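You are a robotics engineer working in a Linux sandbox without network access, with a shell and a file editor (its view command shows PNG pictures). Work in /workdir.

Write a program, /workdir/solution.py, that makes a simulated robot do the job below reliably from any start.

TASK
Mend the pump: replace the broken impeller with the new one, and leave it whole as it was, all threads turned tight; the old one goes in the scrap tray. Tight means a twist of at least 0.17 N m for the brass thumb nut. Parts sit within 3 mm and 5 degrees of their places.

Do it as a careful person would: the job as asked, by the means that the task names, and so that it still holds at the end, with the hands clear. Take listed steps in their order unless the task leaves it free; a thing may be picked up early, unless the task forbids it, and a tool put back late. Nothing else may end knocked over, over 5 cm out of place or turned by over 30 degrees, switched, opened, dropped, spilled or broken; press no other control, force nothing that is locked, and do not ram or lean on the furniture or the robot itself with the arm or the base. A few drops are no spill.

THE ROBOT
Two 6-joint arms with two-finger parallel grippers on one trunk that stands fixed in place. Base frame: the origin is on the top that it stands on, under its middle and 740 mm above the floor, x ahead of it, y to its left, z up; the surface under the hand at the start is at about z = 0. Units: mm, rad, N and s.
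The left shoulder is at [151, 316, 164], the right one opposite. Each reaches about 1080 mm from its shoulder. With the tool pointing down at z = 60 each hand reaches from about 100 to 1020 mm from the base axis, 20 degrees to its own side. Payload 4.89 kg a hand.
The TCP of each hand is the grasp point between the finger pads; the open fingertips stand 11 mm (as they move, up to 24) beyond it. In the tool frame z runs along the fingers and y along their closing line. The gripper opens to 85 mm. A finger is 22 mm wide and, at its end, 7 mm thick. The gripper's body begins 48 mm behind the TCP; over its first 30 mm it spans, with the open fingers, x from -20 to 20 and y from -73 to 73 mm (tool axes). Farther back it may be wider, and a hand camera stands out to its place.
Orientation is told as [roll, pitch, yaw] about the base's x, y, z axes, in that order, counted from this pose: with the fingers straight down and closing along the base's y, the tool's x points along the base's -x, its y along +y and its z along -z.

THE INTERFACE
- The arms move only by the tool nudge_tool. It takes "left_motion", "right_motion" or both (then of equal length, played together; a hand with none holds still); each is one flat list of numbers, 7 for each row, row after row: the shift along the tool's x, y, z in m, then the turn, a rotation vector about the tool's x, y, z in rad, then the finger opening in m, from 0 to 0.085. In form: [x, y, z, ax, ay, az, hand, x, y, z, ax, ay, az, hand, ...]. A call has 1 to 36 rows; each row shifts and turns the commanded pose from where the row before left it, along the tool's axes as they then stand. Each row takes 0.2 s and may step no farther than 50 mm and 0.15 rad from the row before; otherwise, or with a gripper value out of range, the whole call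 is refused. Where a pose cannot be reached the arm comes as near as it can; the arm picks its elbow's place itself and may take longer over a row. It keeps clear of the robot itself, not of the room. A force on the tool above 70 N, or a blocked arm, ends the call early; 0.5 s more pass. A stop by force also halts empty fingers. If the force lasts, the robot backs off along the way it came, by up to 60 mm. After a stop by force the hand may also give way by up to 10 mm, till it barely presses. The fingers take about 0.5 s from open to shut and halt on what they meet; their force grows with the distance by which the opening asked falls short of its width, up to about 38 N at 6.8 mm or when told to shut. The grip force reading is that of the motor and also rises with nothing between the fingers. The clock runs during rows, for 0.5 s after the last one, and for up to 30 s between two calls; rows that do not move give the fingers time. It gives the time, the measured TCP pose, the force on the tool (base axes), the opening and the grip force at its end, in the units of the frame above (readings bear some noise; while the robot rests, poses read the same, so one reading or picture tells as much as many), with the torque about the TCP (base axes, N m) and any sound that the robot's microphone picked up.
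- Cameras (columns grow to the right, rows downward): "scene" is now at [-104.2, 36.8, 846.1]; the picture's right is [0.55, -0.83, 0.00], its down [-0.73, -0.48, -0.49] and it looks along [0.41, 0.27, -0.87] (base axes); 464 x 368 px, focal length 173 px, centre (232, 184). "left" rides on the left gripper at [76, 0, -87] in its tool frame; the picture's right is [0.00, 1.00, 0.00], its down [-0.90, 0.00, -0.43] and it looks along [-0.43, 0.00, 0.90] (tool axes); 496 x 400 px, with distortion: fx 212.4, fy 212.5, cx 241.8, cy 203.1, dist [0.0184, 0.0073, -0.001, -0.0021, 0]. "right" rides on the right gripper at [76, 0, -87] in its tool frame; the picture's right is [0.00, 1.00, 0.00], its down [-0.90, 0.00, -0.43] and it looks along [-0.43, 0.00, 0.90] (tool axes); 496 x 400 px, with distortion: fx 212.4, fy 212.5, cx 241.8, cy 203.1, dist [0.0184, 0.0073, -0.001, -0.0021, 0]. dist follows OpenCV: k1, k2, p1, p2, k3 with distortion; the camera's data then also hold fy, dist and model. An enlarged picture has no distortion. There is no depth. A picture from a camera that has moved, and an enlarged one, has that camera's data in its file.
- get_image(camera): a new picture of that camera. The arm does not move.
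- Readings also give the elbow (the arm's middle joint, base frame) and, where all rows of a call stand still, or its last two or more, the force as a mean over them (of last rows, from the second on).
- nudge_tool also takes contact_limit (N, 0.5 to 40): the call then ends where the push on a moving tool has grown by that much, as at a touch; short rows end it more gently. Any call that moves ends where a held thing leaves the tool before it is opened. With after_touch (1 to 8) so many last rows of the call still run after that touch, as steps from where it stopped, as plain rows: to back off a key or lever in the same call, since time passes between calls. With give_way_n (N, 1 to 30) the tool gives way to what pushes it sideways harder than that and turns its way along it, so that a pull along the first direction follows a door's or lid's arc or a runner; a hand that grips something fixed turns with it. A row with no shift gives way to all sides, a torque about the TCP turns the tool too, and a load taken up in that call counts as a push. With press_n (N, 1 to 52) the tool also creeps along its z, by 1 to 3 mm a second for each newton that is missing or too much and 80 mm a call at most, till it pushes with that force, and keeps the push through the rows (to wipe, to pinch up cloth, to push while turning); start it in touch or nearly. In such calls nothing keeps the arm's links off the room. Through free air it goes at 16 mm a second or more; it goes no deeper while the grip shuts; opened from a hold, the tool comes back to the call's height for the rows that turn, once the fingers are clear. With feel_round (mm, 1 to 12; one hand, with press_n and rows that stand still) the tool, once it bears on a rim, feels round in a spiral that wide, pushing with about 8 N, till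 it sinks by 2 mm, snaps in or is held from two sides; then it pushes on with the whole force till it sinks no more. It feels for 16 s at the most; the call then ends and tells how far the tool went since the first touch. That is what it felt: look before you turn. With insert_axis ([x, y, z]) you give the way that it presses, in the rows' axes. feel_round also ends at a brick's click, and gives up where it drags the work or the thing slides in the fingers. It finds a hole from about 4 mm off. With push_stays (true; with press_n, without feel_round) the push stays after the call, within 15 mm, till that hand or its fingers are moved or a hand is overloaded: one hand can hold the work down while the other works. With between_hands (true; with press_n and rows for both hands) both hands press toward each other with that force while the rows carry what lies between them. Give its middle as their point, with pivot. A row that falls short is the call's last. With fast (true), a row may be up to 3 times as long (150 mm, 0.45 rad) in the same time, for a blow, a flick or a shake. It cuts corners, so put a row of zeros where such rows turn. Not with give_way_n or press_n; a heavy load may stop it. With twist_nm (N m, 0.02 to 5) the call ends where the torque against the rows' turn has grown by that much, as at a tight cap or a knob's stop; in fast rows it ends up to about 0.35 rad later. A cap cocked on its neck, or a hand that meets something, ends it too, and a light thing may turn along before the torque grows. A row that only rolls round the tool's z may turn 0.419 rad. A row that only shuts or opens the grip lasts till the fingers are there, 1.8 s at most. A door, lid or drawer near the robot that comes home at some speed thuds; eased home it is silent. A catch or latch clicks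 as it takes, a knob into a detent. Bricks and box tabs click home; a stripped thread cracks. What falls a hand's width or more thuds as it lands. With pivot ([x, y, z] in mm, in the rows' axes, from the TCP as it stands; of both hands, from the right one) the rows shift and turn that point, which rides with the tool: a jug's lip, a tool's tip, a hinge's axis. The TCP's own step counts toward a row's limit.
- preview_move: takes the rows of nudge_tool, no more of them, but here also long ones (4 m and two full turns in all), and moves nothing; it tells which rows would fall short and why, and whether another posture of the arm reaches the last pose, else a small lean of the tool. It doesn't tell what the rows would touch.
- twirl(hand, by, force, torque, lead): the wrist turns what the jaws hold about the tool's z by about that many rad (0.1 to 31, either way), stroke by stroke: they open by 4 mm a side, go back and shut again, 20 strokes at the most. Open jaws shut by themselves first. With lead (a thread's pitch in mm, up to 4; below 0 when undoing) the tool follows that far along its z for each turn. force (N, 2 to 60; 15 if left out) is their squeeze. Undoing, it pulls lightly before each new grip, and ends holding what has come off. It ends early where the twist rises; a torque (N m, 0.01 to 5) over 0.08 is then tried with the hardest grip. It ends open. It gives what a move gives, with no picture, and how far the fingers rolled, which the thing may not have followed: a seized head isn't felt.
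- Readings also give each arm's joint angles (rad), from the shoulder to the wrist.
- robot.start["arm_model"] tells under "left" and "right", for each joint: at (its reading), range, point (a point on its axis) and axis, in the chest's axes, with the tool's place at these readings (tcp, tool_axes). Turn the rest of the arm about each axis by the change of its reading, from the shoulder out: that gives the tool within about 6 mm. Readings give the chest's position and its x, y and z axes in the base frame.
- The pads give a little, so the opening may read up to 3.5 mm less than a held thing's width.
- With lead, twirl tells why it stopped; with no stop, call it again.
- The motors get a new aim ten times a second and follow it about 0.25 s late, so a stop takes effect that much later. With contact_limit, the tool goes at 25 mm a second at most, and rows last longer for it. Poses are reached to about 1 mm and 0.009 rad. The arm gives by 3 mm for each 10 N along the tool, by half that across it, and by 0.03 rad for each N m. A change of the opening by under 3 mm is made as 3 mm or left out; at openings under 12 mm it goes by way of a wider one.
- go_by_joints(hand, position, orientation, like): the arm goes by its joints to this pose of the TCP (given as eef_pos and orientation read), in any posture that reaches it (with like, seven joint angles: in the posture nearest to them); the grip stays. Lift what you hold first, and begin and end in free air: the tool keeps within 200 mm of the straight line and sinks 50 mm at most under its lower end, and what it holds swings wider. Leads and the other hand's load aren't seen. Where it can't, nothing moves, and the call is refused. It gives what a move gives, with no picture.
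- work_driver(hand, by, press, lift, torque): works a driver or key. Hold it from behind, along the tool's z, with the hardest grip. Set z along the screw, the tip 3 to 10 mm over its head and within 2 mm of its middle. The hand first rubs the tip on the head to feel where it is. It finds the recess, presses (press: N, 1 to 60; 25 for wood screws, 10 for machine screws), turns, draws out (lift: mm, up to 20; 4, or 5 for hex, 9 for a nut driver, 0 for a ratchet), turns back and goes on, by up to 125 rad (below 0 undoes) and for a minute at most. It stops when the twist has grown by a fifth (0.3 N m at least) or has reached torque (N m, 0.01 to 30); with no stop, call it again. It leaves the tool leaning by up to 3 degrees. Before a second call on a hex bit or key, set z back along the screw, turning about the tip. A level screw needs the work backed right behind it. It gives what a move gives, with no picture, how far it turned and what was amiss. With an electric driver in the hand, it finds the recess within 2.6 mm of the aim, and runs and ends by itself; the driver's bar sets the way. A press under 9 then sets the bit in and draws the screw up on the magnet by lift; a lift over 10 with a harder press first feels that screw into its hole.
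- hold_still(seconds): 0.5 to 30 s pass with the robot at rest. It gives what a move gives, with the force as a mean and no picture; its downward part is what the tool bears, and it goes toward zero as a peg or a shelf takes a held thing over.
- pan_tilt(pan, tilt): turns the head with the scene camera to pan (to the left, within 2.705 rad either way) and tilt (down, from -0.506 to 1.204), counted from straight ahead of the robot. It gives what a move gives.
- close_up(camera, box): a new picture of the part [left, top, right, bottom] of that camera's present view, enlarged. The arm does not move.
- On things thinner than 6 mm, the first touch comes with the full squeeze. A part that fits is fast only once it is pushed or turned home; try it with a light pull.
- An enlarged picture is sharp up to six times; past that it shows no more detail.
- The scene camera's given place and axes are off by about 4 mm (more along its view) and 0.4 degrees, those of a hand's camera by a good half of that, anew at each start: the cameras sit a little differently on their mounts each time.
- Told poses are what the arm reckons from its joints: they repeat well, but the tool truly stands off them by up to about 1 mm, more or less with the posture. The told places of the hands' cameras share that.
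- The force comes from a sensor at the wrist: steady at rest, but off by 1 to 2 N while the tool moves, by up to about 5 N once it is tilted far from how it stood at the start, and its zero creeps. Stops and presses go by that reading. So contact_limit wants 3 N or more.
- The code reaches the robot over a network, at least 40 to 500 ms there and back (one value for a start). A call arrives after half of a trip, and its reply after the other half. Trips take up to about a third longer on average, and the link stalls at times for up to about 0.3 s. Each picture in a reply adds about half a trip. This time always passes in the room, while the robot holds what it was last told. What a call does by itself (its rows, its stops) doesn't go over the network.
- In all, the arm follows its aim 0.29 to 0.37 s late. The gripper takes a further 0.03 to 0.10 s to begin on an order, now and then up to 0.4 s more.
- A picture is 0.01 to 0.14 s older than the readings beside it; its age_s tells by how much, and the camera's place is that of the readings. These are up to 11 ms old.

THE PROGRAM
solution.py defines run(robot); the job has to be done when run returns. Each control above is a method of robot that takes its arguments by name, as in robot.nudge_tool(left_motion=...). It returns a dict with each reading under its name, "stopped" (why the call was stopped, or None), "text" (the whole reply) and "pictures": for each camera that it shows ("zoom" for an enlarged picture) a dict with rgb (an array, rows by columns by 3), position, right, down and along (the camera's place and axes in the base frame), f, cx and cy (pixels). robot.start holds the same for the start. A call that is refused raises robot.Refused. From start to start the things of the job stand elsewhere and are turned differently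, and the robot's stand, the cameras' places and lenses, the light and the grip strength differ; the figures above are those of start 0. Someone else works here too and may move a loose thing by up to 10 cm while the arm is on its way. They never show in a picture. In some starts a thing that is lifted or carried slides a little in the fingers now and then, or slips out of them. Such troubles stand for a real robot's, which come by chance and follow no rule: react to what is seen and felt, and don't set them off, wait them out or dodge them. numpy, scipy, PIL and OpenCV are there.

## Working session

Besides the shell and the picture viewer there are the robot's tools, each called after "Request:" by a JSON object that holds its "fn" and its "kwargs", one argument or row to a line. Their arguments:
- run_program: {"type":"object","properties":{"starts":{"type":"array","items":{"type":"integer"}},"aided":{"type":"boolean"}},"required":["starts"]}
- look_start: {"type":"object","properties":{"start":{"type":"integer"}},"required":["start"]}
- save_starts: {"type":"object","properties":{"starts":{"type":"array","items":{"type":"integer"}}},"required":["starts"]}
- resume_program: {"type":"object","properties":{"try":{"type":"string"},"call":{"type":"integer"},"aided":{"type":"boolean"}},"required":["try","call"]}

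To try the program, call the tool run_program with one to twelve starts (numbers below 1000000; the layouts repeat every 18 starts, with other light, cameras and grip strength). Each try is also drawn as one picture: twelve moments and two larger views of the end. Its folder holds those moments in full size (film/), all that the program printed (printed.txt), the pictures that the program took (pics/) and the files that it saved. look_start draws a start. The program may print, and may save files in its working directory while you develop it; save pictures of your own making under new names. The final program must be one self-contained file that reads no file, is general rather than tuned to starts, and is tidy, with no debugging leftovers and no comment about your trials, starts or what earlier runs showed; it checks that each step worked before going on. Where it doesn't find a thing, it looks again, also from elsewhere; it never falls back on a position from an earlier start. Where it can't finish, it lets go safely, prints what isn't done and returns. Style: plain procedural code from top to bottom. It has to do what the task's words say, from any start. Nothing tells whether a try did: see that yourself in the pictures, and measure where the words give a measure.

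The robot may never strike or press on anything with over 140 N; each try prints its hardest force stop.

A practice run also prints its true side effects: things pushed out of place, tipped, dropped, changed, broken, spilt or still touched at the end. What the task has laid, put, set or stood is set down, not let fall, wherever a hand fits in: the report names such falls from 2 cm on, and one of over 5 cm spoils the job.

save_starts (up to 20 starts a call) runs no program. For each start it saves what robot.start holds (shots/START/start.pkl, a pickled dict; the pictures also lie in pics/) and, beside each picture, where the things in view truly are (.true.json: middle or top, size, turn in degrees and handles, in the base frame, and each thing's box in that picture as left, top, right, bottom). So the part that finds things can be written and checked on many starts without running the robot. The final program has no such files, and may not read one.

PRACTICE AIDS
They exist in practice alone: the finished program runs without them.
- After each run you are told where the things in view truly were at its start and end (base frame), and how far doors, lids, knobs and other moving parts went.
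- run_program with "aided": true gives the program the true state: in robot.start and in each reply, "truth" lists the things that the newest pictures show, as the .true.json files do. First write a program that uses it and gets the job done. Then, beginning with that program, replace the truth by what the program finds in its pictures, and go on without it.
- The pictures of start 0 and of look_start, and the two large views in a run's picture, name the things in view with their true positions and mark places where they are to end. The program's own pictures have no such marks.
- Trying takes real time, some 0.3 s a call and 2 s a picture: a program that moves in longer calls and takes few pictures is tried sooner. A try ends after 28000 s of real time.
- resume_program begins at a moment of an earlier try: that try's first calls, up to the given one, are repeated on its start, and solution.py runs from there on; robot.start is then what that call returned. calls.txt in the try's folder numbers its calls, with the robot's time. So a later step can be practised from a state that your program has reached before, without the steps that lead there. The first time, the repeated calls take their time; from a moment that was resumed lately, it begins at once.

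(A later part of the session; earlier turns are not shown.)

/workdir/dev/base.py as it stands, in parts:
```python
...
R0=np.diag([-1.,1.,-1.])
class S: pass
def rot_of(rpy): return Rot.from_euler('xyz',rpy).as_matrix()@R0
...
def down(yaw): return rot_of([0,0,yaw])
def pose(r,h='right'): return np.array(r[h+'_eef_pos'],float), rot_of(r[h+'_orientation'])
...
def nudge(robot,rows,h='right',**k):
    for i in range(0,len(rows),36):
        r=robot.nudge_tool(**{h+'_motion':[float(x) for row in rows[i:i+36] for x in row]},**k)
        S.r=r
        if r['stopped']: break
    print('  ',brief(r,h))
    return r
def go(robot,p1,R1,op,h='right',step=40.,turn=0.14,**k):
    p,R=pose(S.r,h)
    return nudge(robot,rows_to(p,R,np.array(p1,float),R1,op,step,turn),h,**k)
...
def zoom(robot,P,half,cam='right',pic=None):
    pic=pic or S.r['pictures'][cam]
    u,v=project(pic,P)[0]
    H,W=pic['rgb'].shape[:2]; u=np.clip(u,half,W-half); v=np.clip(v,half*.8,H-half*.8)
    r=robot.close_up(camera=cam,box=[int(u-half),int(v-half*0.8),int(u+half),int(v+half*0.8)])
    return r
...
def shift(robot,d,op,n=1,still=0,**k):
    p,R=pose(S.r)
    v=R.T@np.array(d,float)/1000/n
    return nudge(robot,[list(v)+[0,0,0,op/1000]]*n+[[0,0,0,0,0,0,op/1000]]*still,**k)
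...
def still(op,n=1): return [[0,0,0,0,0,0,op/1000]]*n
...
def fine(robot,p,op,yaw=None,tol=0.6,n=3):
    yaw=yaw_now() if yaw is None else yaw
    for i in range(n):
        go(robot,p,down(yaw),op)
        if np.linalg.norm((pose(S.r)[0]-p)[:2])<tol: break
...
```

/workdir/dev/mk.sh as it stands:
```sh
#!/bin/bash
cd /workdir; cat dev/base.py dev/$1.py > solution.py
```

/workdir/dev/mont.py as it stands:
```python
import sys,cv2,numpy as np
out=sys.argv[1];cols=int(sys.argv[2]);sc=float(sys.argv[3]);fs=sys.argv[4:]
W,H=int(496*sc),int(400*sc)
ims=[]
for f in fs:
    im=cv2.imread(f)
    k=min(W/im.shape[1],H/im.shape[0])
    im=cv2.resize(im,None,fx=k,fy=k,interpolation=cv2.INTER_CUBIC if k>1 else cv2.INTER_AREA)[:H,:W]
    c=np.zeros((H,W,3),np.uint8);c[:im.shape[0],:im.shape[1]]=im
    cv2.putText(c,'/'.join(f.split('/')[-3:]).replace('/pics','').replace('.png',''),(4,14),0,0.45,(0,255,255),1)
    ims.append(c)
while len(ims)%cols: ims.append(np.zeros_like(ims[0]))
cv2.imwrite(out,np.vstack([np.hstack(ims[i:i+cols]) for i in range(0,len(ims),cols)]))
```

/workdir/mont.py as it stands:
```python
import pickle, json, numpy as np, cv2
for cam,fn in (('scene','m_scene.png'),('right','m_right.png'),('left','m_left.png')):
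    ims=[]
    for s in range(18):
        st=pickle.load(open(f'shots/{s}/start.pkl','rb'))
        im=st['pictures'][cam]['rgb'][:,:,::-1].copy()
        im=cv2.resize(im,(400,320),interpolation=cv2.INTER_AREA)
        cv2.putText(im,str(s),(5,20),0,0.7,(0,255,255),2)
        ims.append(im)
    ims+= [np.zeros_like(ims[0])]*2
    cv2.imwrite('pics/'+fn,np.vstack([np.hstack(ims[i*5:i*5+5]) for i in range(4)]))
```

Request:
{"fn": "run_program", "kwargs": {
  "starts": [0,1,2,3,5,6,10,12,13,15,16,17],
  "aided": true
}}

```text
start 0: the program ran to its end; ended at 17 s after 19 calls; force stops 0; side effects: none; picture: runs/014_start0/film.png
truly, at the start (base frame, mm): pump housing middle [343.0, 241.0, 105.0], turned -135.0 degrees; new impeller middle [239.0, 102.0, 24.0], turned 151.0 degrees; brass thumb nut middle [388.0, 268.0, 116.0], turned -135.0 degrees; brass thumb nut middle [315.0, 195.0, 116.0], turned -135.0 degrees; pump scrap top [562.0, 371.0, 15.0], turned -135.0 degrees; drain pump motor middle [350.0, 230.0, 65.0], turned -135.0 degrees; green work board middle [343.0, 237.0, 9.0], turned -135.0 degrees; scrap tray middle [562.0, 371.0, 22.0], turned -135.0 degrees
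truly, at the end (base frame, mm): pump housing middle [343.0, 241.0, 105.0], turned -135.0 degrees; new impeller middle [239.0, 102.0, 24.0], turned 151.0 degrees; pump scrap top [562.0, 371.0, 15.0], turned -135.0 degrees; drain pump motor middle [350.0, 230.0, 65.0], turned -135.0 degrees; green work board middle [343.0, 237.0, 9.0], turned -135.0 degrees; scrap tray middle [562.0, 371.0, 22.0], turned -135.0 degrees
   t=2.0 p=[319.5, 170.2, 299.8] o=[0.002, 0.004, 0.789] F=[-0.2, -0.5, 0.3] T=[0.08, -0.01, -0.02] op=85.2 g=0.1 
   t=3.8 p=[350.9, 230.0, 194.7] o=[-0.003, -0.003, 0.78] F=[-0.4, -0.2, 0.4] T=[0.03, -0.03, -0.01] op=85.2 g=0.1 
   t=5.9 p=[351.0, 229.9, 195.2] o=[0.002, 0.003, -1.943] F=[-0.2, -0.2, 0.3] T=[0.03, -0.03, 0.0] op=85.2 g=0.2 
   t=7.9 p=[350.5, 230.3, 194.8] o=[0.005, -0.002, -0.363] F=[-0.8, -0.8, 0.0] T=[0.11, -0.1, -0.02] op=85.2 g=0.0 
   t=9.7 p=[350.8, 230.6, 195.2] o=[-0.002, -0.005, 1.206] F=[-0.1, -0.2, 0.7] T=[0.03, 0.01, 0.0] op=85.2 g=0.0 
   t=11.6 p=[350.9, 230.6, 195.2] o=[-0.005, 0.002, 2.772] F=[0.2, 0.2, -0.1] T=[-0.01, 0.04, 0.01] op=85.2 g=0.1 
   t=15.7 p=[238.4, 102.0, 195.0] o=[0.004, 0.002, 0.778] F=[0.3, -0.5, 0.4] T=[0.09, 0.05, -0.01] op=85.2 g=0.1 
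   t=17.0 p=[239.7, 101.7, 110.0] o=[-0.002, -0.001, 0.789] F=[-1.0, -0.2, 0.5] T=[0.05, -0.13, 0.0] op=85.2 g=0.1

start 1: the program ran to its end; ended at 18 s after 19 calls; force stops 0; side effects: none; picture: runs/014_start1/film.png
truly, at the start (base frame, mm): pump housing middle [343.0, 241.0, 105.0], turned -135.0 degrees; new impeller middle [465.0, 212.0, 24.0], turned -156.0 degrees; brass thumb nut middle [388.0, 268.0, 116.0], turned -135.0 degrees; brass thumb nut middle [315.0, 195.0, 116.0], turned -135.0 degrees; pump scrap top [562.0, 371.0, 15.0], turned -135.0 degrees; drain pump motor middle [350.0, 230.0, 65.0], turned -135.0 degrees; green work board middle [343.0, 237.0, 9.0], turned -135.0 degrees; scrap tray middle [562.0, 371.0, 22.0], turned -135.0 degrees
truly, at the end (base frame, mm): pump housing middle [343.0, 241.0, 105.0], turned -135.0 degrees; new impeller middle [465.0, 212.0, 24.0], turned -156.0 degrees; brass thumb nut middle [388.0, 268.0, 116.0], turned -135.0 degrees; brass thumb nut middle [315.0, 195.0, 116.0], turned -135.0 degrees; pump scrap top [562.0, 371.0, 15.0], turned -135.0 degrees; drain pump motor middle [350.0, 230.0, 65.0], turned -135.0 degrees; green work board middle [343.0, 237.0, 9.0], turned -135.0 degrees; scrap tray middle [562.0, 371.0, 22.0], turned -135.0 degrees
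   t=1.9 p=[319.6, 171.0, 299.4] o=[-0.004, 0.003, 0.787] F=[0.4, 0.5, 0.0] T=[-0.07, 0.04, 0.02] op=85.3 g=0.1 
   t=3.7 p=[350.1, 230.3, 194.9] o=[0.006, -0.002, 0.786] F=[0.3, 0.5, -0.5] T=[-0.08, 0.04, 0.02] op=85.3 g=0.1 
   t=6.0 p=[350.1, 230.3, 195.7] o=[-0.004, 0.005, -1.942] F=[0.1, 0.4, -0.1] T=[-0.06, 0.0, 0.01] op=85.3 g=0.0 
   t=8.0 p=[349.9, 230.3, 195.2] o=[0.005, 0.005, -0.366] F=[0.1, 1.0, -0.3] T=[-0.14, 0.0, 0.02] op=85.3 g=0.0 
   t=10.1 p=[349.8, 230.2, 195.2] o=[0.007, -0.007, 1.199] F=[0.2, 0.2, 0.0] T=[-0.03, 0.02, 0.01] op=85.3 g=0.0 
   t=12.0 p=[350.0, 230.3, 195.8] o=[-0.004, -0.005, 2.772] F=[0.1, 0.6, -0.1] T=[-0.08, 0.01, 0.01] op=85.3 g=0.1 
   t=16.2 p=[465.5, 211.7, 195.0] o=[-0.002, 0.0, 0.78] F=[-0.3, 0.7, 0.0] T=[-0.1, -0.05, 0.02] op=85.3 g=0.0 
   t=17.6 p=[465.5, 211.8, 110.3] o=[-0.002, 0.0, 0.782] F=[0.5, 0.5, 0.8] T=[-0.06, 0.06, 0.04] op=85.3 g=0.1

start 2: the program ran to its end; ended at 20 s after 19 calls; force stops 0; side effects: none; picture: runs/014_start2/film.png
truly, at the start (base frame, mm): pump housing middle [343.0, 241.0, 105.0], turned -135.0 degrees; new impeller middle [235.0, 21.0, 24.0], turned -75.0 degrees; brass thumb nut middle [388.0, 268.0, 116.0], turned -135.0 degrees; brass thumb nut middle [315.0, 195.0, 116.0], turned -135.0 degrees; pump scrap top [562.0, 371.0, 15.0], turned -135.0 degrees; drain pump motor middle [350.0, 230.0, 65.0], turned -135.0 degrees; green work board middle [343.0, 237.0, 9.0], turned -135.0 degrees; scrap tray middle [562.0, 371.0, 22.0], turned -135.0 degrees
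truly, at the end (base frame, mm): pump housing middle [343.0, 241.0, 105.0], turned -135.0 degrees; new impeller middle [235.0, 21.0, 24.0], turned -75.0 degrees; brass thumb nut middle [388.0, 268.0, 116.0], turned -135.0 degrees; brass thumb nut middle [315.0, 195.0, 116.0], turned -135.0 degrees; pump scrap top [562.0, 371.0, 15.0], turned -135.0 degrees; drain pump motor middle [350.0, 230.0, 65.0], turned -135.0 degrees; green work board middle [343.0, 237.0, 9.0], turned -135.0 degrees; scrap tray middle [562.0, 371.0, 22.0], turned -135.0 degrees; yellow t-shirt middle [-162.0, -115.0, 26.0], its own corners (two of the hem, then the upper outer ends) [[-155.0, -133.0, 1.0], [-138.0, -68.0, 1.0], [-127.0, -27.0, 5.0], [-166.0, -214.0, 1.0]], the middle of its top edge [-81.0, -34.0, 1.0], 24% lying open
   t=2.0 p=[319.4, 170.4, 299.6] o=[-0.002, 0.0, 0.785] F=[0.5, -0.3, 0.2] T=[0.03, 0.09, -0.01] op=85.2 g=0.0 
   t=4.0 p=[350.4, 230.5, 195.8] o=[-0.002, 0.002, 0.784] F=[-0.3, -0.1, 0.4] T=[0.03, -0.04, 0.01] op=85.2 g=0.0 
   t=6.3 p=[350.5, 230.5, 195.5] o=[-0.001, 0.0, -1.94] F=[0.0, -0.3, 0.5] T=[0.05, -0.01, 0.01] op=85.2 g=0.1 
   t=8.7 p=[350.5, 230.5, 195.5] o=[-0.002, 0.0, -0.363] F=[-0.3, -0.2, 0.4] T=[0.01, -0.04, 0.0] op=85.2 g=0.0 
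   t=11.1 p=[350.5, 230.6, 196.0] o=[0.004, 0.002, 1.201] F=[0.1, -0.1, 0.3] T=[0.03, 0.03, 0.02] op=85.2 g=0.1 
   t=13.4 p=[350.5, 230.5, 195.9] o=[-0.004, -0.002, 2.772] F=[-0.1, 0.0, 0.2] T=[-0.01, -0.01, 0.01] op=85.2 g=0.0 
   t=18.0 p=[234.4, 21.1, 196.0] o=[0.0, 0.005, 0.776] F=[0.1, 0.4, 0.3] T=[-0.03, 0.01, 0.0] op=85.2 g=0.2 
   t=19.5 p=[235.2, 20.9, 109.3] o=[-0.004, -0.002, 0.787] F=[0.1, 0.3, 0.4] T=[-0.04, 0.01, 0.02] op=85.2 g=0.1

start 3: the program ran to its end; ended at 16 s after 19 calls; force stops 0; side effects: none; picture: runs/014_start3/film.png
truly, at the start (base frame, mm): pump housing middle [343.0, 311.0, 105.0], turned -135.0 degrees; new impeller middle [223.0, 200.0, 24.0], turned 57.0 degrees; brass thumb nut middle [388.0, 339.0, 116.0], turned -135.0 degrees; brass thumb nut middle [315.0, 266.0, 116.0], turned -135.0 degrees; pump scrap top [562.0, 442.0, 15.0], turned -135.0 degrees; drain pump motor middle [350.0, 301.0, 65.0], turned -135.0 degrees; scrap tray middle [562.0, 442.0, 22.0], turned -135.0 degrees; green work board middle [343.0, 308.0, 9.0], turned -135.0 degrees
truly, at the end (base frame, mm): pump housing middle [343.0, 311.0, 105.0], turned -135.0 degrees; new impeller middle [223.0, 200.0, 24.0], turned 57.0 degrees; brass thumb nut middle [388.0, 339.0, 116.0], turned -135.0 degrees; brass thumb nut middle [315.0, 266.0, 116.0], turned -135.0 degrees; pump scrap top [562.0, 442.0, 15.0], turned -135.0 degrees; drain pump motor middle [350.0, 301.0, 65.0], turned -135.0 degrees; green work board middle [343.0, 308.0, 9.0], turned -135.0 degrees; scrap tray middle [562.0, 442.0, 22.0], turned -135.0 degrees
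   t=2.0 p=[319.5, 240.5, 300.4] o=[0.002, 0.003, 0.787] F=[0.0, 0.3, 0.4] T=[-0.04, 0.0, 0.01] op=85.1 g=0.0 
   t=3.7 p=[350.3, 300.1, 195.5] o=[0.002, -0.002, 0.786] F=[-0.2, -0.4, 0.7] T=[0.04, -0.04, 0.02] op=85.1 g=0.2 
   t=5.9 p=[350.7, 300.5, 195.4] o=[0.0, 0.005, -1.888] F=[-0.3, -0.1, 0.6] T=[0.0, -0.05, 0.0] op=85.1 g=0.0 
   t=7.8 p=[350.8, 300.5, 195.5] o=[-0.002, -0.004, -0.312] F=[0.0, 0.0, 0.7] T=[-0.01, 0.01, -0.01] op=85.1 g=0.2 
   t=9.7 p=[350.7, 300.5, 195.2] o=[-0.002, -0.002, 1.257] F=[0.0, 0.2, 0.4] T=[-0.03, 0.0, 0.01] op=85.1 g=0.1 
   t=11.6 p=[350.6, 300.5, 195.2] o=[-0.002, 0.003, 2.824] F=[0.1, 0.2, 0.8] T=[-0.03, 0.02, 0.0] op=85.1 g=0.1 
   t=14.9 p=[259.9, 228.9, 195.0] o=[-0.007, -0.002, 1.368] F=[0.1, 0.2, -0.3] T=[-0.03, 0.03, 0.01] op=85.1 g=0.0 
   t=15.8 p=[260.0, 229.0, 194.7] o=[-0.005, 0.0, 1.37] F=[0.0, 0.2, -0.4] T=[-0.03, 0.03, 0.01] op=85.1 g=0.1

start 5: the program ran to its end; ended at 20 s after 19 calls; force stops 0; side effects: none; picture: runs/014_start5/film.png
truly, at the start (base frame, mm): pump housing middle [343.0, 241.0, 105.0], turned -135.0 degrees; new impeller middle [294.0, 102.0, 24.0], turned 145.0 degrees; brass thumb nut middle [388.0, 268.0, 116.0], turned -135.0 degrees; brass thumb nut middle [315.0, 195.0, 116.0], turned -135.0 degrees; pump scrap top [562.0, 371.0, 15.0], turned -135.0 degrees; drain pump motor middle [350.0, 230.0, 65.0], turned -135.0 degrees; green work board middle [343.0, 237.0, 9.0], turned -135.0 degrees; scrap tray middle [562.0, 371.0, 22.0], turned -135.0 degrees
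truly, at the end (base frame, mm): pump housing middle [343.0, 241.0, 105.0], turned -135.0 degrees; new impeller middle [294.0, 102.0, 24.0], turned 145.0 degrees; brass thumb nut middle [388.0, 268.0, 116.0], turned -135.0 degrees; brass thumb nut middle [315.0, 195.0, 116.0], turned -135.0 degrees; pump scrap top [562.0, 371.0, 15.0], turned -135.0 degrees; drain pump motor middle [350.0, 230.0, 65.0], turned -135.0 degrees; green work board middle [343.0, 237.0, 9.0], turned -135.0 degrees; scrap tray middle [562.0, 371.0, 22.0], turned -135.0 degrees
   t=2.0 p=[319.6, 170.3, 299.8] o=[-0.005, -0.002, 0.784] F=[0.3, -0.3, -0.2] T=[0.03, 0.05, 0.01] op=85.3 g=0.0 
   t=4.0 p=[349.4, 229.8, 194.7] o=[0.003, 0.0, 0.791] F=[0.2, -0.4, 0.7] T=[0.04, 0.03, 0.0] op=85.3 g=0.1 
   t=6.3 p=[349.7, 230.0, 194.7] o=[-0.004, 0.002, -1.942] F=[0.0, -0.2, 0.4] T=[0.01, -0.02, 0.01] op=85.3 g=0.1 
   t=8.7 p=[349.8, 230.2, 194.8] o=[-0.003, 0.002, -0.37] F=[0.7, -0.1, 0.0] T=[0.0, 0.09, 0.01] op=85.3 g=0.0 
   t=11.1 p=[349.8, 230.2, 194.8] o=[0.004, 0.005, 1.204] F=[0.0, -0.1, 0.3] T=[0.01, 0.0, 0.01] op=85.3 g=0.0 
   t=13.4 p=[349.9, 230.3, 194.7] o=[0.002, -0.004, 2.772] F=[0.5, 0.1, 0.0] T=[-0.04, 0.08, 0.0] op=85.3 g=0.1 
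   t=18.1 p=[293.2, 102.4, 194.8] o=[0.0, 0.0, 0.782] F=[0.5, 0.3, 0.4] T=[-0.03, 0.09, 0.0] op=85.3 g=0.0 
   t=19.6 p=[294.3, 102.2, 109.5] o=[-0.002, 0.002, 0.782] F=[0.6, 0.0, 0.5] T=[-0.02, 0.07, 0.01] op=85.3 g=0.1

start 6: the program ran to its end; ended at 16 s after 19 calls; force stops 0; side effects: none; picture: runs/014_start6/film.png
truly, at the start (base frame, mm): pump housing middle [343.0, 241.0, 105.0], turned -135.0 degrees; new impeller middle [412.0, 127.0, 24.0], turned 29.0 degrees; brass thumb nut middle [388.0, 268.0, 116.0], turned -135.0 degrees; brass thumb nut middle [315.0, 195.0, 116.0], turned -135.0 degrees; pump scrap top [562.0, 371.0, 15.0], turned -135.0 degrees; drain pump motor middle [350.0, 230.0, 65.0], turned -135.0 degrees; green work board middle [343.0, 237.0, 9.0], turned -135.0 degrees; scrap tray middle [562.0, 371.0, 22.0], turned -135.0 degrees
truly, at the end (base frame, mm): pump housing middle [343.0, 241.0, 105.0], turned -135.0 degrees; new impeller middle [412.0, 127.0, 24.0], turned 29.0 degrees; brass thumb nut middle [388.0, 268.0, 116.0], turned -135.0 degrees; brass thumb nut middle [315.0, 195.0, 116.0], turned -135.0 degrees; pump scrap top [562.0, 371.0, 15.0], turned -135.0 degrees; drain pump motor middle [350.0, 230.0, 65.0], turned -135.0 degrees; green work board middle [343.0, 237.0, 9.0], turned -135.0 degrees; scrap tray middle [562.0, 371.0, 22.0], turned -135.0 degrees
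   t=2.0 p=[319.8, 170.5, 299.7] o=[0.002, -0.002, 0.787] F=[-0.4, -0.2, -0.2] T=[0.02, -0.08, 0.0] op=85.2 g=0.1 
   t=3.6 p=[350.3, 230.2, 195.1] o=[-0.002, 0.005, 0.786] F=[-0.3, -0.4, 0.5] T=[0.06, -0.04, 0.01] op=85.2 g=0.1 
   t=5.8 p=[350.5, 230.2, 195.0] o=[0.002, -0.005, -1.939] F=[-0.6, 0.0, -0.3] T=[0.01, -0.07, 0.0] op=85.2 g=0.2 
   t=7.5 p=[350.6, 230.2, 194.7] o=[0.0, -0.002, -0.37] F=[0.3, -0.6, -0.2] T=[0.08, 0.04, -0.01] op=85.2 g=0.1 
   t=9.2 p=[350.6, 230.2, 195.2] o=[0.0, 0.005, 1.206] F=[0.1, -0.2, -0.2] T=[0.02, 0.02, -0.01] op=85.2 g=0.1 
   t=10.9 p=[350.6, 230.3, 195.2] o=[0.004, 0.0, 2.772] F=[0.0, -1.0, -0.1] T=[0.14, 0.0, -0.01] op=85.2 g=0.1 
   t=14.8 p=[411.9, 127.0, 195.3] o=[0.005, -0.003, 0.786] F=[-0.3, 0.1, -0.2] T=[-0.02, -0.04, -0.01] op=85.2 g=0.1 
   t=16.1 p=[411.5, 126.2, 109.9] o=[-0.005, 0.0, 0.785] F=[-0.5, -0.3, -0.1] T=[0.04, -0.07, 0.01] op=85.2 g=0.0

start 10: the program ran to its end; ended at 20 s after 19 calls; force stops 0; side effects: none; picture: runs/014_start10/film.png
truly, at the start (base frame, mm): pump housing middle [343.0, 241.0, 105.0], turned -135.0 degrees; new impeller middle [292.0, 62.0, 24.0], turned 79.0 degrees; brass thumb nut middle [388.0, 268.0, 116.0], turned -135.0 degrees; brass thumb nut middle [315.0, 195.0, 116.0], turned -135.0 degrees; pump scrap top [562.0, 371.0, 15.0], turned -135.0 degrees; scrap tray middle [562.0, 371.0, 22.0], turned -135.0 degrees; drain pump motor middle [350.0, 230.0, 65.0], turned -135.0 degrees; green work board middle [343.0, 237.0, 9.0], turned -135.0 degrees
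truly, at the end (base frame, mm): pump housing middle [343.0, 241.0, 105.0], turned -135.0 degrees; new impeller middle [292.0, 62.0, 24.0], turned 79.0 degrees; brass thumb nut middle [388.0, 268.0, 116.0], turned -135.0 degrees; brass thumb nut middle [315.0, 195.0, 116.0], turned -135.0 degrees; pump scrap top [562.0, 371.0, 15.0], turned -135.0 degrees; drain pump motor middle [350.0, 230.0, 65.0], turned -135.0 degrees; green work board middle [343.0, 237.0, 9.0], turned -135.0 degrees; scrap tray middle [562.0, 371.0, 22.0], turned -135.0 degrees
   t=2.0 p=[319.4, 170.4, 300.1] o=[-0.007, 0.0, 0.783] F=[-0.3, 0.7, -0.6] T=[-0.1, -0.05, 0.01] op=85.3 g=0.0 
   t=4.0 p=[349.8, 230.0, 194.6] o=[0.007, 0.0, 0.789] F=[-0.7, 0.5, -0.7] T=[-0.07, -0.1, 0.02] op=85.3 g=0.2 
   t=6.3 p=[349.8, 230.1, 194.9] o=[-0.009, 0.005, -1.944] F=[-0.4, 0.3, -0.8] T=[-0.04, -0.07, 0.0] op=85.3 g=0.0 
   t=8.6 p=[350.0, 230.3, 194.8] o=[0.001, 0.007, -0.366] F=[-0.5, 0.3, -0.9] T=[-0.04, -0.06, 0.0] op=85.3 g=0.1 
   t=10.8 p=[350.0, 230.3, 194.6] o=[0.007, 0.0, 1.199] F=[-0.4, 0.3, -1.3] T=[-0.05, -0.05, 0.01] op=85.3 g=0.0 
   t=13.0 p=[349.9, 230.4, 195.0] o=[0.002, -0.009, 2.768] F=[-0.4, -0.5, -1.2] T=[0.06, -0.06, 0.01] op=85.3 g=0.2 
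   t=17.5 p=[291.7, 62.2, 193.6] o=[0.0, -0.01, 0.786] F=[-0.4, 0.4, -0.1] T=[-0.04, -0.06, 0.0] op=85.3 g=0.1 
   t=19.0 p=[291.5, 61.7, 110.7] o=[0.004, 0.0, 0.785] F=[-0.2, 0.4, 0.2] T=[-0.06, -0.04, 0.02] op=85.3 g=0.0

start 12: the program ran to its end; ended at 18 s after 19 calls; force stops 0; side effects: none; picture: runs/014_start12/film.png
truly, at the start (base frame, mm): pump housing middle [343.0, 241.0, 105.0], turned -135.0 degrees; new impeller middle [334.0, 36.0, 24.0], turned 125.0 degrees; brass thumb nut middle [388.0, 268.0, 116.0], turned -135.0 degrees; brass thumb nut middle [315.0, 195.0, 116.0], turned -135.0 degrees; pump scrap top [562.0, 371.0, 15.0], turned -135.0 degrees; scrap tray middle [562.0, 371.0, 22.0], turned -135.0 degrees; drain pump motor middle [350.0, 230.0, 65.0], turned -135.0 degrees; green work board middle [343.0, 237.0, 9.0], turned -135.0 degrees
truly, at the end (base frame, mm): pump housing middle [343.0, 241.0, 105.0], turned -135.0 degrees; new impeller middle [334.0, 36.0, 24.0], turned 125.0 degrees; brass thumb nut middle [388.0, 268.0, 116.0], turned -135.0 degrees; brass thumb nut middle [315.0, 195.0, 116.0], turned -135.0 degrees; pump scrap top [562.0, 371.0, 15.0], turned -135.0 degrees; drain pump motor middle [350.0, 230.0, 65.0], turned -135.0 degrees; green work board middle [343.0, 237.0, 9.0], turned -135.0 degrees; scrap tray middle [562.0, 371.0, 22.0], turned -135.0 degrees
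   t=1.9 p=[320.3, 170.6, 299.7] o=[0.0, 0.005, 0.784] F=[0.1, -0.7, 0.4] T=[0.12, 0.01, 0.0] op=85.1 g=0.0 
   t=3.7 p=[351.4, 230.5, 195.8] o=[-0.001, -0.004, 0.782] F=[0.4, -0.3, 0.2] T=[0.05, 0.04, 0.01] op=85.1 g=0.1 
   t=5.8 p=[351.5, 230.3, 195.6] o=[0.006, 0.004, -1.935] F=[0.5, 0.0, 0.0] T=[0.01, 0.05, 0.0] op=85.1 g=0.0 
   t=7.8 p=[351.5, 230.3, 196.3] o=[0.004, -0.003, -0.367] F=[-0.1, -0.6, 0.0] T=[0.1, -0.02, -0.01] op=85.1 g=0.0 
   t=10.0 p=[351.3, 230.4, 196.2] o=[-0.002, -0.003, 1.199] F=[0.5, -0.2, 0.2] T=[0.04, 0.07, 0.0] op=85.1 g=0.1 
   t=12.0 p=[351.3, 230.3, 195.9] o=[-0.005, 0.004, 2.775] F=[-0.2, 0.0, 0.6] T=[0.0, -0.02, 0.0] op=85.1 g=0.0 
   t=16.2 p=[333.1, 36.0, 195.0] o=[0.003, -0.004, 0.78] F=[0.3, 0.2, 0.4] T=[-0.03, 0.04, 0.0] op=85.1 g=0.0 
   t=17.6 p=[333.9, 35.5, 110.1] o=[-0.003, 0.01, 0.782] F=[0.3, -0.5, 0.3] T=[0.08, 0.03, 0.01] op=85.1 g=0.1

start 13: the program ran to its end; ended at 18 s after 19 calls; force stops 0; side effects: none; picture: runs/014_start13/film.png
truly, at the start (base frame, mm): pump housing middle [343.0, 241.0, 105.0], turned -135.0 degrees; new impeller middle [335.0, 35.0, 24.0], turned -91.0 degrees; brass thumb nut middle [388.0, 268.0, 116.0], turned -135.0 degrees; brass thumb nut middle [315.0, 195.0, 116.0], turned -135.0 degrees; pump scrap top [562.0, 371.0, 15.0], turned -135.0 degrees; drain pump motor middle [350.0, 230.0, 65.0], turned -135.0 degrees; green work board middle [343.0, 237.0, 9.0], turned -135.0 degrees; scrap tray middle [562.0, 371.0, 22.0], turned -135.0 degrees
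truly, at the end (base frame, mm): pump housing middle [343.0, 241.0, 105.0], turned -135.0 degrees; new impeller middle [335.0, 35.0, 24.0], turned -91.0 degrees; brass thumb nut middle [388.0, 268.0, 116.0], turned -135.0 degrees; brass thumb nut middle [315.0, 195.0, 116.0], turned -135.0 degrees; pump scrap top [562.0, 371.0, 15.0], turned -135.0 degrees; drain pump motor middle [350.0, 230.0, 65.0], turned -135.0 degrees; green work board middle [343.0, 237.0, 9.0], turned -135.0 degrees; scrap tray middle [562.0, 371.0, 22.0], turned -135.0 degrees
   t=2.0 p=[319.5, 170.3, 300.0] o=[-0.003, 0.003, 0.784] F=[0.2, 0.4, 0.0] T=[-0.06, 0.02, 0.01] op=85.3 g=0.0 
   t=3.8 p=[351.1, 230.6, 194.5] o=[0.002, -0.002, 0.782] F=[0.1, -0.2, 0.7] T=[0.01, 0.02, 0.01] op=85.3 g=0.0 
   t=6.0 p=[351.1, 230.7, 195.3] o=[0.0, 0.002, -1.935] F=[-0.3, 0.1, 0.7] T=[-0.02, -0.05, 0.01] op=85.3 g=0.0 
   t=8.1 p=[351.0, 230.8, 195.2] o=[0.002, 0.005, -0.37] F=[-0.4, 0.2, 0.1] T=[-0.07, -0.04, -0.01] op=85.3 g=0.1 
   t=10.2 p=[351.0, 230.7, 194.9] o=[0.003, -0.003, 1.201] F=[-0.5, 0.1, 0.1] T=[-0.04, -0.07, 0.02] op=85.3 g=0.1 
   t=12.2 p=[351.1, 230.7, 195.0] o=[-0.002, 0.0, 2.77] F=[-0.6, -0.2, 0.2] T=[0.02, -0.08, 0.02] op=85.3 g=0.1 
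   t=16.5 p=[335.3, 34.5, 194.6] o=[0.002, -0.004, 0.787] F=[-0.1, 0.9, 0.0] T=[-0.12, 0.01, 0.02] op=85.3 g=0.0 
   t=17.9 p=[334.4, 35.3, 109.7] o=[0.0, 0.002, 0.78] F=[-0.2, 0.3, 0.4] T=[-0.06, -0.02, 0.0] op=85.3 g=0.1

start 15: the program ran to its end; ended at 17 s after 19 calls; force stops 0; side effects: none; picture: runs/014_start15/film.png
truly, at the start (base frame, mm): pump housing middle [343.0, 311.0, 105.0], turned -135.0 degrees; new impeller middle [257.0, 227.0, 24.0], turned 50.0 degrees; brass thumb nut middle [315.0, 266.0, 116.0], turned -135.0 degrees; pump scrap top [562.0, 442.0, 15.0], turned -135.0 degrees
truly, at the end (base frame, mm): pump housing middle [343.0, 311.0, 105.0], turned -135.0 degrees; new impeller middle [257.0, 227.0, 24.0], turned 50.0 degrees; brass thumb nut middle [388.0, 339.0, 116.0], turned -135.0 degrees; brass thumb nut middle [315.0, 266.0, 116.0], turned -135.0 degrees; pump scrap top [562.0, 442.0, 15.0], turned -135.0 degrees; drain pump motor middle [350.0, 301.0, 65.0], turned -135.0 degrees; green work board middle [343.0, 308.0, 9.0], turned -135.0 degrees; scrap tray middle [562.0, 442.0, 22.0], turned -135.0 degrees
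   t=2.5 p=[319.5, 240.7, 300.4] o=[-0.002, -0.003, 0.785] F=[0.1, -0.2, 0.4] T=[0.05, 0.01, 0.01] op=85.3 g=0.1 
   t=4.2 p=[350.3, 300.2, 194.7] o=[0.0, 0.0, 0.784] F=[0.0, -0.4, 0.4] T=[0.07, 0.0, 0.02] op=85.3 g=0.0 
   t=6.3 p=[350.2, 300.2, 194.6] o=[-0.009, -0.002, -1.887] F=[0.0, -0.2, 0.3] T=[0.02, 0.01, 0.0] op=85.3 g=0.1 
   t=8.3 p=[350.1, 300.3, 194.5] o=[-0.004, 0.002, -0.316] F=[-0.1, 0.2, 0.2] T=[-0.02, -0.01, 0.0] op=85.3 g=0.1 
   t=10.2 p=[349.9, 300.3, 194.4] o=[0.002, 0.003, 1.255] F=[0.0, -0.2, 0.2] T=[0.03, 0.01, 0.01] op=85.3 g=0.0 
   t=12.0 p=[349.8, 300.3, 194.2] o=[0.003, -0.005, 2.826] F=[-0.1, -0.1, 0.3] T=[0.01, -0.01, 0.0] op=85.3 g=0.1 
   t=16.1 p=[257.3, 226.9, 194.7] o=[-0.004, -0.005, 0.785] F=[0.4, -0.1, 0.2] T=[0.03, 0.08, 0.0] op=85.3 g=0.0 
   t=17.0 p=[257.2, 227.1, 192.4] o=[-0.003, -0.005, 0.789] F=[0.1, 0.2, 0.1] T=[-0.03, 0.02, 0.0] op=85.3 g=0.0

start 16: the program ran to its end; ended at 17 s after 19 calls; force stops 0; side effects: none; picture: runs/014_start16/film.png
truly, at the start (base frame, mm): pump housing middle [343.0, 241.0, 105.0], turned -135.0 degrees; new impeller middle [325.0, 30.0, 24.0], turned -79.0 degrees; brass thumb nut middle [388.0, 268.0, 116.0], turned -135.0 degrees; brass thumb nut middle [315.0, 195.0, 116.0], turned -135.0 degrees; pump scrap top [562.0, 371.0, 15.0], turned -135.0 degrees; scrap tray middle [562.0, 371.0, 22.0], turned -135.0 degrees; drain pump motor middle [350.0, 230.0, 65.0], turned -135.0 degrees; green work board middle [343.0, 237.0, 9.0], turned -135.0 degrees
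truly, at the end (base frame, mm): pump housing middle [343.0, 241.0, 105.0], turned -135.0 degrees; new impeller middle [325.0, 30.0, 24.0], turned -79.0 degrees; brass thumb nut middle [388.0, 268.0, 116.0], turned -135.0 degrees; brass thumb nut middle [315.0, 195.0, 116.0], turned -135.0 degrees; pump scrap top [562.0, 371.0, 15.0], turned -135.0 degrees; drain pump motor middle [350.0, 230.0, 65.0], turned -135.0 degrees; green work board middle [343.0, 237.0, 9.0], turned -135.0 degrees; scrap tray middle [562.0, 371.0, 22.0], turned -135.0 degrees
   t=1.9 p=[319.8, 170.5, 299.4] o=[-0.005, 0.002, 0.782] F=[-0.1, 0.1, -0.3] T=[-0.01, -0.02, -0.01] op=85.3 g=0.0 
   t=3.6 p=[350.3, 230.8, 195.8] o=[0.003, 0.002, 0.787] F=[-0.2, -0.2, 0.2] T=[0.04, -0.05, 0.01] op=85.3 g=0.1 
   t=5.7 p=[350.1, 230.4, 195.5] o=[0.002, 0.002, -1.941] F=[-0.2, 0.2, 0.6] T=[-0.03, -0.03, -0.01] op=85.3 g=0.0 
   t=7.5 p=[350.1, 230.4, 196.3] o=[0.004, 0.0, -0.36] F=[-0.1, 0.2, 0.1] T=[-0.03, -0.02, -0.01] op=85.3 g=0.1 
   t=9.4 p=[350.1, 230.5, 196.2] o=[0.004, -0.002, 1.201] F=[0.1, -0.1, 0.3] T=[0.02, 0.02, -0.01] op=85.3 g=0.0 
   t=11.2 p=[350.2, 230.5, 196.2] o=[0.002, -0.002, 2.77] F=[-0.4, -0.4, 0.4] T=[0.06, -0.06, -0.01] op=85.3 g=0.1 
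   t=15.2 p=[323.7, 29.5, 193.1] o=[0.002, -0.005, 0.78] F=[0.1, 0.1, 0.4] T=[-0.01, 0.02, 0.01] op=85.3 g=0.1 
   t=16.6 p=[325.0, 30.9, 110.3] o=[0.0, 0.0, 0.782] F=[-0.3, 0.6, 0.4] T=[-0.07, -0.04, -0.01] op=85.3 g=0.0

start 17: the program ran to its end; ended at 20 s after 19 calls; force stops 0; side effects: none; picture: runs/014_start17/film.png
truly, at the start (base frame, mm): pump housing middle [307.0, 276.0, 105.0], turned -135.0 degrees; new impeller middle [234.0, 159.0, 24.0], turned 138.0 degrees; brass thumb nut middle [353.0, 303.0, 116.0], turned -135.0 degrees; brass thumb nut middle [280.0, 231.0, 116.0], turned -135.0 degrees; pump scrap top [527.0, 407.0, 15.0], turned -135.0 degrees; scrap tray middle [527.0, 407.0, 22.0], turned -135.0 degrees; drain pump motor middle [315.0, 265.0, 65.0], turned -135.0 degrees
truly, at the end (base frame, mm): pump housing middle [307.0, 276.0, 105.0], turned -135.0 degrees; new impeller middle [234.0, 159.0, 24.0], turned 138.0 degrees; brass thumb nut middle [353.0, 303.0, 116.0], turned -135.0 degrees; pump scrap top [527.0, 407.0, 15.0], turned -135.0 degrees; drain pump motor middle [315.0, 265.0, 65.0], turned -135.0 degrees; green work board middle [308.0, 272.0, 9.0], turned -135.0 degrees; scrap tray middle [527.0, 407.0, 22.0], turned -135.0 degrees
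   t=2.0 p=[283.9, 205.4, 299.7] o=[-0.007, 0.002, 0.784] F=[0.0, 0.2, -0.4] T=[-0.02, -0.01, 0.03] op=85.3 g=0.0 
   t=4.0 p=[314.2, 265.9, 194.9] o=[0.002, -0.002, 0.782] F=[0.0, 0.1, 0.0] T=[-0.02, -0.01, 0.02] op=85.3 g=0.0 
   t=6.3 p=[314.5, 265.6, 195.0] o=[-0.003, 0.007, -1.864] F=[0.4, -0.1, -0.2] T=[0.02, 0.06, 0.01] op=85.3 g=0.1 
   t=8.6 p=[314.4, 265.8, 194.9] o=[0.003, 0.005, -0.298] F=[0.5, -0.3, 0.3] T=[0.03, 0.07, 0.0] op=85.3 g=0.1 
   t=11.0 p=[314.5, 265.6, 195.0] o=[0.009, -0.005, 1.269] F=[0.1, -0.2, -0.4] T=[0.02, 0.02, 0.01] op=85.3 g=0.0 
   t=13.3 p=[314.6, 265.7, 194.9] o=[0.0, -0.007, 2.838] F=[0.0, 0.1, -0.5] T=[-0.02, 0.01, 0.01] op=85.3 g=0.0 
   t=17.9 p=[233.9, 159.0, 194.5] o=[0.002, -0.009, 0.785] F=[0.6, -0.1, -0.5] T=[0.02, 0.08, 0.01] op=85.3 g=0.2 
   t=19.4 p=[233.6, 158.8, 109.4] o=[0.0, 0.004, 0.787] F=[-0.4, 0.2, 0.2] T=[-0.03, -0.07, 0.02] op=85.3 g=0.1
```

```bash
cd /workdir; ls runs; ls runs/014_start0
```

```text
002_start0
003_start0
004_start0
005_start0
006_start0
007_start0
008_start0
009_start0
010_start0
011_start0
012_start0
013_start0
014_start0
014_start1
014_start10
014_start12
014_start13
014_start15
014_start16
014_start17
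014_start2
014_start3
014_start5
014_start6
calls.txt
film
film.png
log.pkl
pics
printed.txt
solution.py
```

```bash
cd /workdir
python3 - <<'E'
import pickle,cv2,numpy as np
rows=[]
for grp in ([1,2,5,6],[10,12,13,17]):
  for k in (2,3,5):
    row=[]
    for s in grp:
        L=pickle.load(open(f'runs/014_start{s}/log.pkl','rb'))
        im=cv2.resize(L[k]['zoom']['rgb'][:,:,::-1],(330,264),interpolation=cv2.INTER_AREA)
        cv2.putText(im,str(s),(4,16),0,.5,(0,255,255),1); row.append(im)
    rows.append(np.hstack(row))
cv2.imwrite('pics/a.png',np.vstack(rows))
E
```

```text
(no output)
```

View /workdir/pics/a.png

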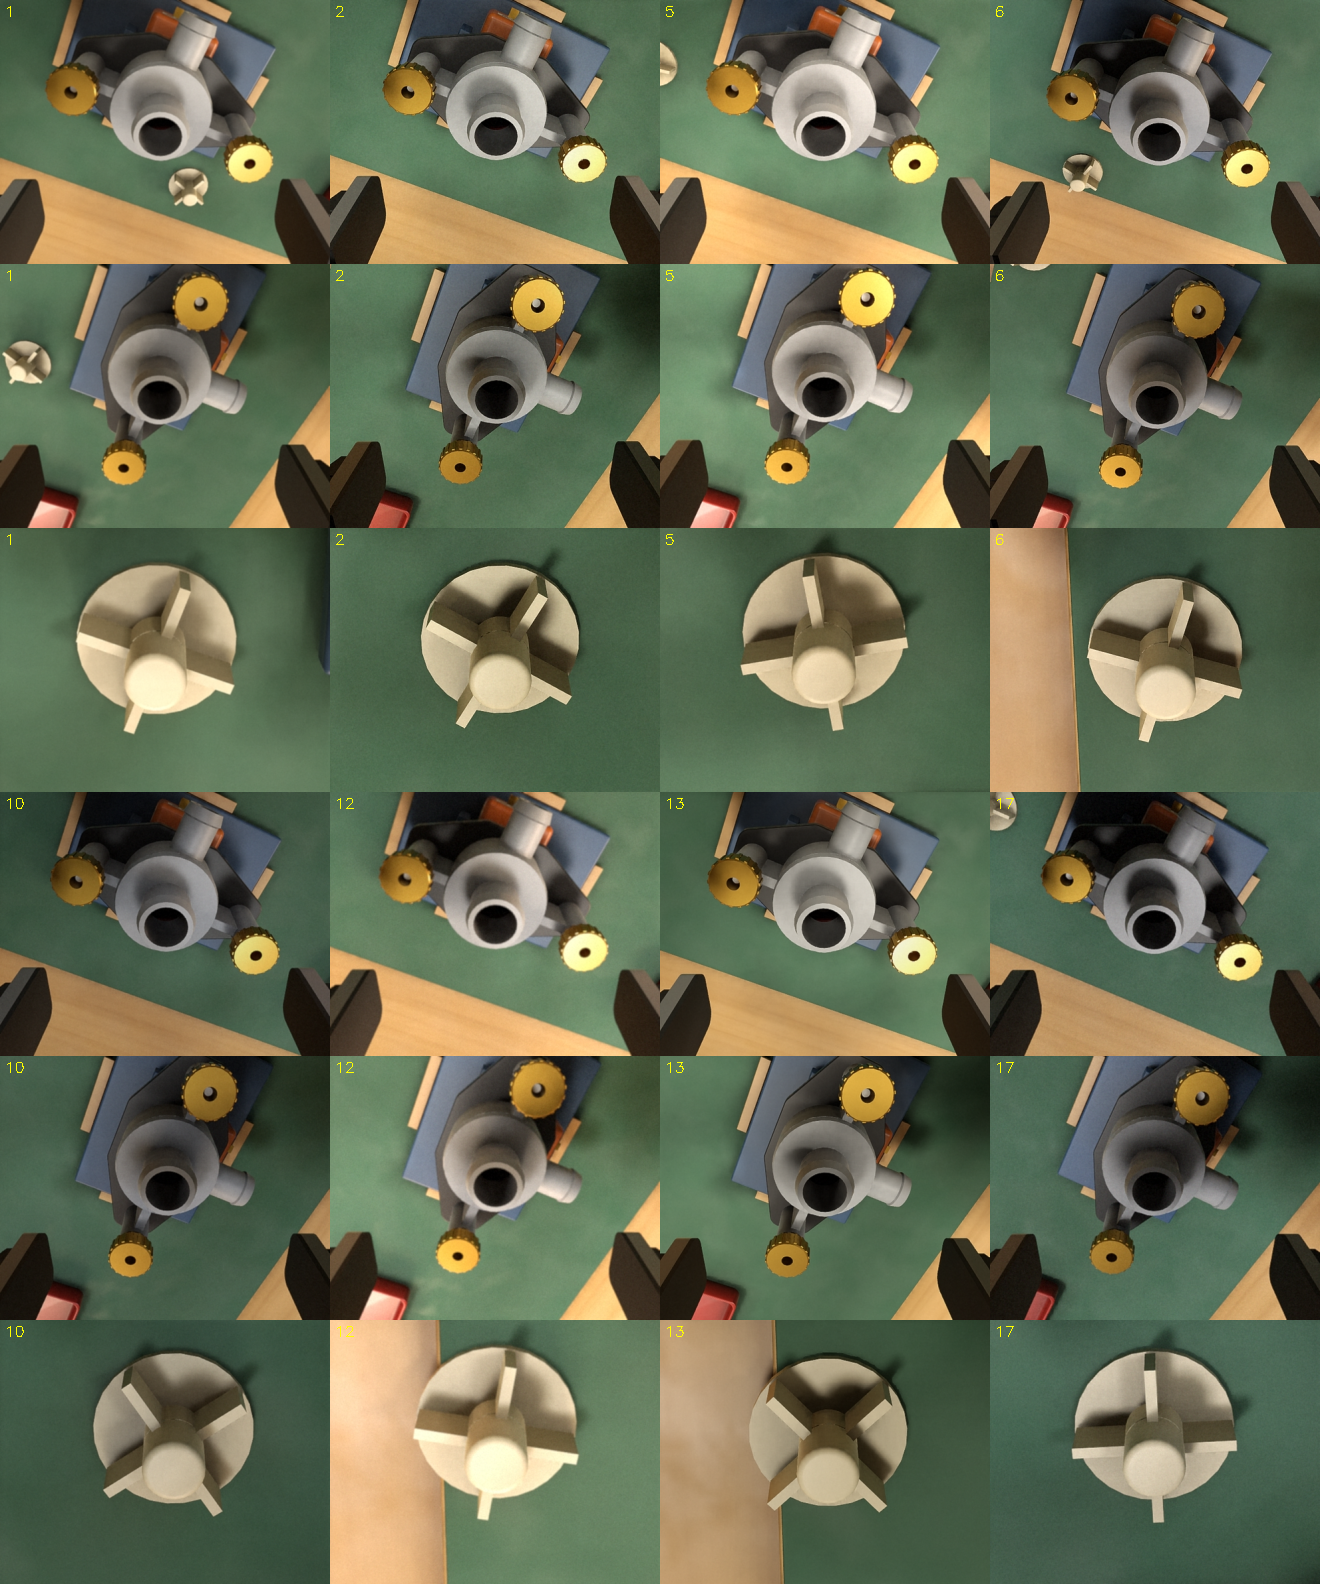

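```bash
cd /workdir; sed -i "s/^    print('  ',brief(r,h))/    print('  ',brief(r,h),file=LOG,flush=True)/; s/^class S: pass/class S: pass\nLOG=open('moves.txt','w')/" dev/base.py; cat > dev/e12.py <<'E'
def underside(robot,C,op):
    u=np.array([1,1,0])/2**.5
    go(robot,C+u*40+[0,0,270],down(np.pi/4)@Rot.from_rotvec([0,-0.9,0]).as_matrix(),0)
    p,R=pose(S.r)
    r=robot.get_image(camera='left'); zoom(robot,p+R[:,2]*op[0],op[1],'left',r['pictures']['left'])
    go(robot,C+[0,0,250],down(np.pi/4),0)
def run(robot):
    S.r=robot.start
    C=np.array([350,230,0.]); Y=np.pi/4; u=np.array([1,1,0])/2**.5; w=np.array([-1,1,0])/2**.5
    shift(robot,(0,0,12),0,n=4,still=2)
    nudge(robot,still(30,2))
    shift(robot,(0,0,75),45,n=3)
    go(robot,[480,560,300],down(-1.5),85,h='left')
    go(robot,[520,450,300],down(-3*np.pi/4),85,h='left')
    go(robot,C+u*220+[0,0,250],down(-3*np.pi/4)@Rot.from_rotvec([0,-1.3,0]).as_matrix(),85,h='left')
    H=np.array([170,30,0.])
    go(robot,H+[0,0,190],down(Y),45)
    go(robot,H+[0,0,100],down(Y),45)
    fine(robot,H+[0,0,76.3],45)
    nudge(robot,still(0,3))
    shift(robot,(0,0,175),0,n=4)
    underside(robot,C,(60,150))
    for d,yaw in ((u*1.5,0),(w*1.5,0),(u*2.5,0),(w*2.5,0),(u*0,0.04),(u*0,0)):
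        fine(robot,C+d+[0,0,187],0,yaw=Y+yaw,n=2)
        p0=pose(S.r)[0]
        r=shift(robot,(0,0,-20),0,n=10,contact_limit=5)
        print('housing',(p0-C)[:2]@np.c_[u[:2],w[:2]],yaw,'->',pose(r)[0][2],r['right_contact_force'],bool(r['stopped']))
        if d@d>0 or yaw: shift(robot,(0,0,187-pose(r)[0][2]),0,n=3)
    r=shift(robot,(0,0,-30),0,n=15,contact_limit=5)
    nudge(robot,still(45,2))
    shift(robot,(0,0,55),40,n=3)
    Q=np.array([300.5,60.2,0]); N=np.array([315.2,195.2,0])
    go(robot,Q+[0,0,190],down(Y),40)
    go(robot,Q+[0,0,60],down(Y),40)
    fine(robot,Q+[0,0,38],40)
    nudge(robot,still(0,3))
    shift(robot,(0,0,210),0,n=5)
    underside(robot,C,(24,42))
    go(robot,N+[0,0,170],down(Y),0)
    for d in (u*1.5,w*1.5,u*2.2,w*2.2,-u*3,-w*3):
        fine(robot,N+d+[0,0,151],0,n=2)
        p0=pose(S.r)[0]
        r=shift(robot,(0,0,-12),0,n=12,contact_limit=5)
        print('nut',(p0-N)[:2]@np.c_[u[:2],w[:2]],'->',pose(r)[0][2],r['right_contact_force'],bool(r['stopped']))
        r=shift(robot,(0,0,151-pose(r)[0][2]),0,n=3,still=2,contact_limit=8); print('    up',pose(r)[0][2],r['right_contact_force'],bool(r['stopped']))
E
dev/mk.sh e12
```

```text
(no output)
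```

Request:
{"fn": "resume_program", "kwargs": {
  "try": "012_start0",
  "call": 143,
  "aided": true
}}

```text
start 0: the program ran to its end; ended at 408 s after 66 calls; force stops 0; side effects: pump nut1 is still touched; picture: runs/015_start0/film.png
truly, at the start (base frame, mm): pump housing middle [343.0, 241.0, 105.0], turned -135.0 degrees; new impeller middle [239.0, 102.0, 24.0], turned 151.0 degrees; brass thumb nut middle [388.0, 268.0, 116.0], turned -135.0 degrees; brass thumb nut middle [315.0, 195.0, 116.0], turned -135.0 degrees; pump scrap top [562.0, 371.0, 15.0], turned -135.0 degrees; drain pump motor middle [350.0, 230.0, 65.0], turned -135.0 degrees; green work board middle [343.0, 237.0, 9.0], turned -135.0 degrees; scrap tray middle [562.0, 371.0, 22.0], turned -135.0 degrees
truly, at the end (base frame, mm): pump housing middle [343.0, 241.0, 105.0], turned -135.0 degrees; brass thumb nut middle [370.0, 110.0, 20.0], turned -143.0 degrees; brass thumb nut middle [318.0, 194.0, 131.0], turned -146.0 degrees; broken impeller middle [559.0, 359.0, 28.0], turned -136.0 degrees; pump scrap top [562.0, 372.0, 15.0], turned -135.0 degrees; drain pump motor middle [350.0, 230.0, 65.0], turned -135.0 degrees; green work board middle [343.0, 237.0, 9.0], turned -135.0 degrees; scrap tray middle [562.0, 372.0, 22.0], turned -135.0 degrees
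housing [1.27279221e+00 2.00954661e-14] 0 -> 166.3 [-0.3, -0.5, 0.0] False
housing [0.49497475 1.48492424] 0 -> 166.3 [3.1, -1.7, 1.5] False
housing [ 2.61629509 -0.21213203] 0 -> 179.5 [-0.9, -1.1, -1.1] True
housing [0.42426407 2.82842712] 0 -> 167.4 [3.7, -1.8, 1.4] False
housing [ 1.41421356e-01 -2.00954661e-14] 0.04 -> 181.8 [0.3, -0.8, 0.6] True
housing [ 0.49497475 -0.6363961 ] 0 -> 167.2 [-0.5, -0.8, -0.1] False
nut [1.90918831 0.49497475] -> 146.0 [-0.6, -0.7, 0.5] True
    up 150.7 [0.0, -1.7, -0.2] False
nut [-0.14142136  1.97989899] -> 145.0 [-0.3, -1.2, 0.1] True
    up 151.5 [-0.1, -1.0, -0.7] False
nut [1.83847763e+00 8.58690175e-19] -> 145.9 [-0.2, -1.0, 1.2] True
    up 150.7 [-0.1, -1.0, -0.8] False
nut [2.00954661e-14 2.68700577e+00] -> 146.1 [-0.2, -1.4, 0.9] True
    up 151.1 [-0.6, -1.7, -0.4] False
nut [-2.54558441  0.28284271] -> 146.0 [-0.1, -1.1, 0.9] True
    up 151.0 [-0.1, -0.6, -1.0] False
nut [-0.07071068 -2.61629509] -> 146.3 [0.4, -0.8, 0.6] True
    up 151.1 [-0.4, -1.5, -0.7] False
```

```bash
cd /workdir; python3 dev/mont.py pics/a.png 2 1.1 $(ls runs/015_start0/pics/*zoom.png | tail -2)
```

```text
(no output)
```

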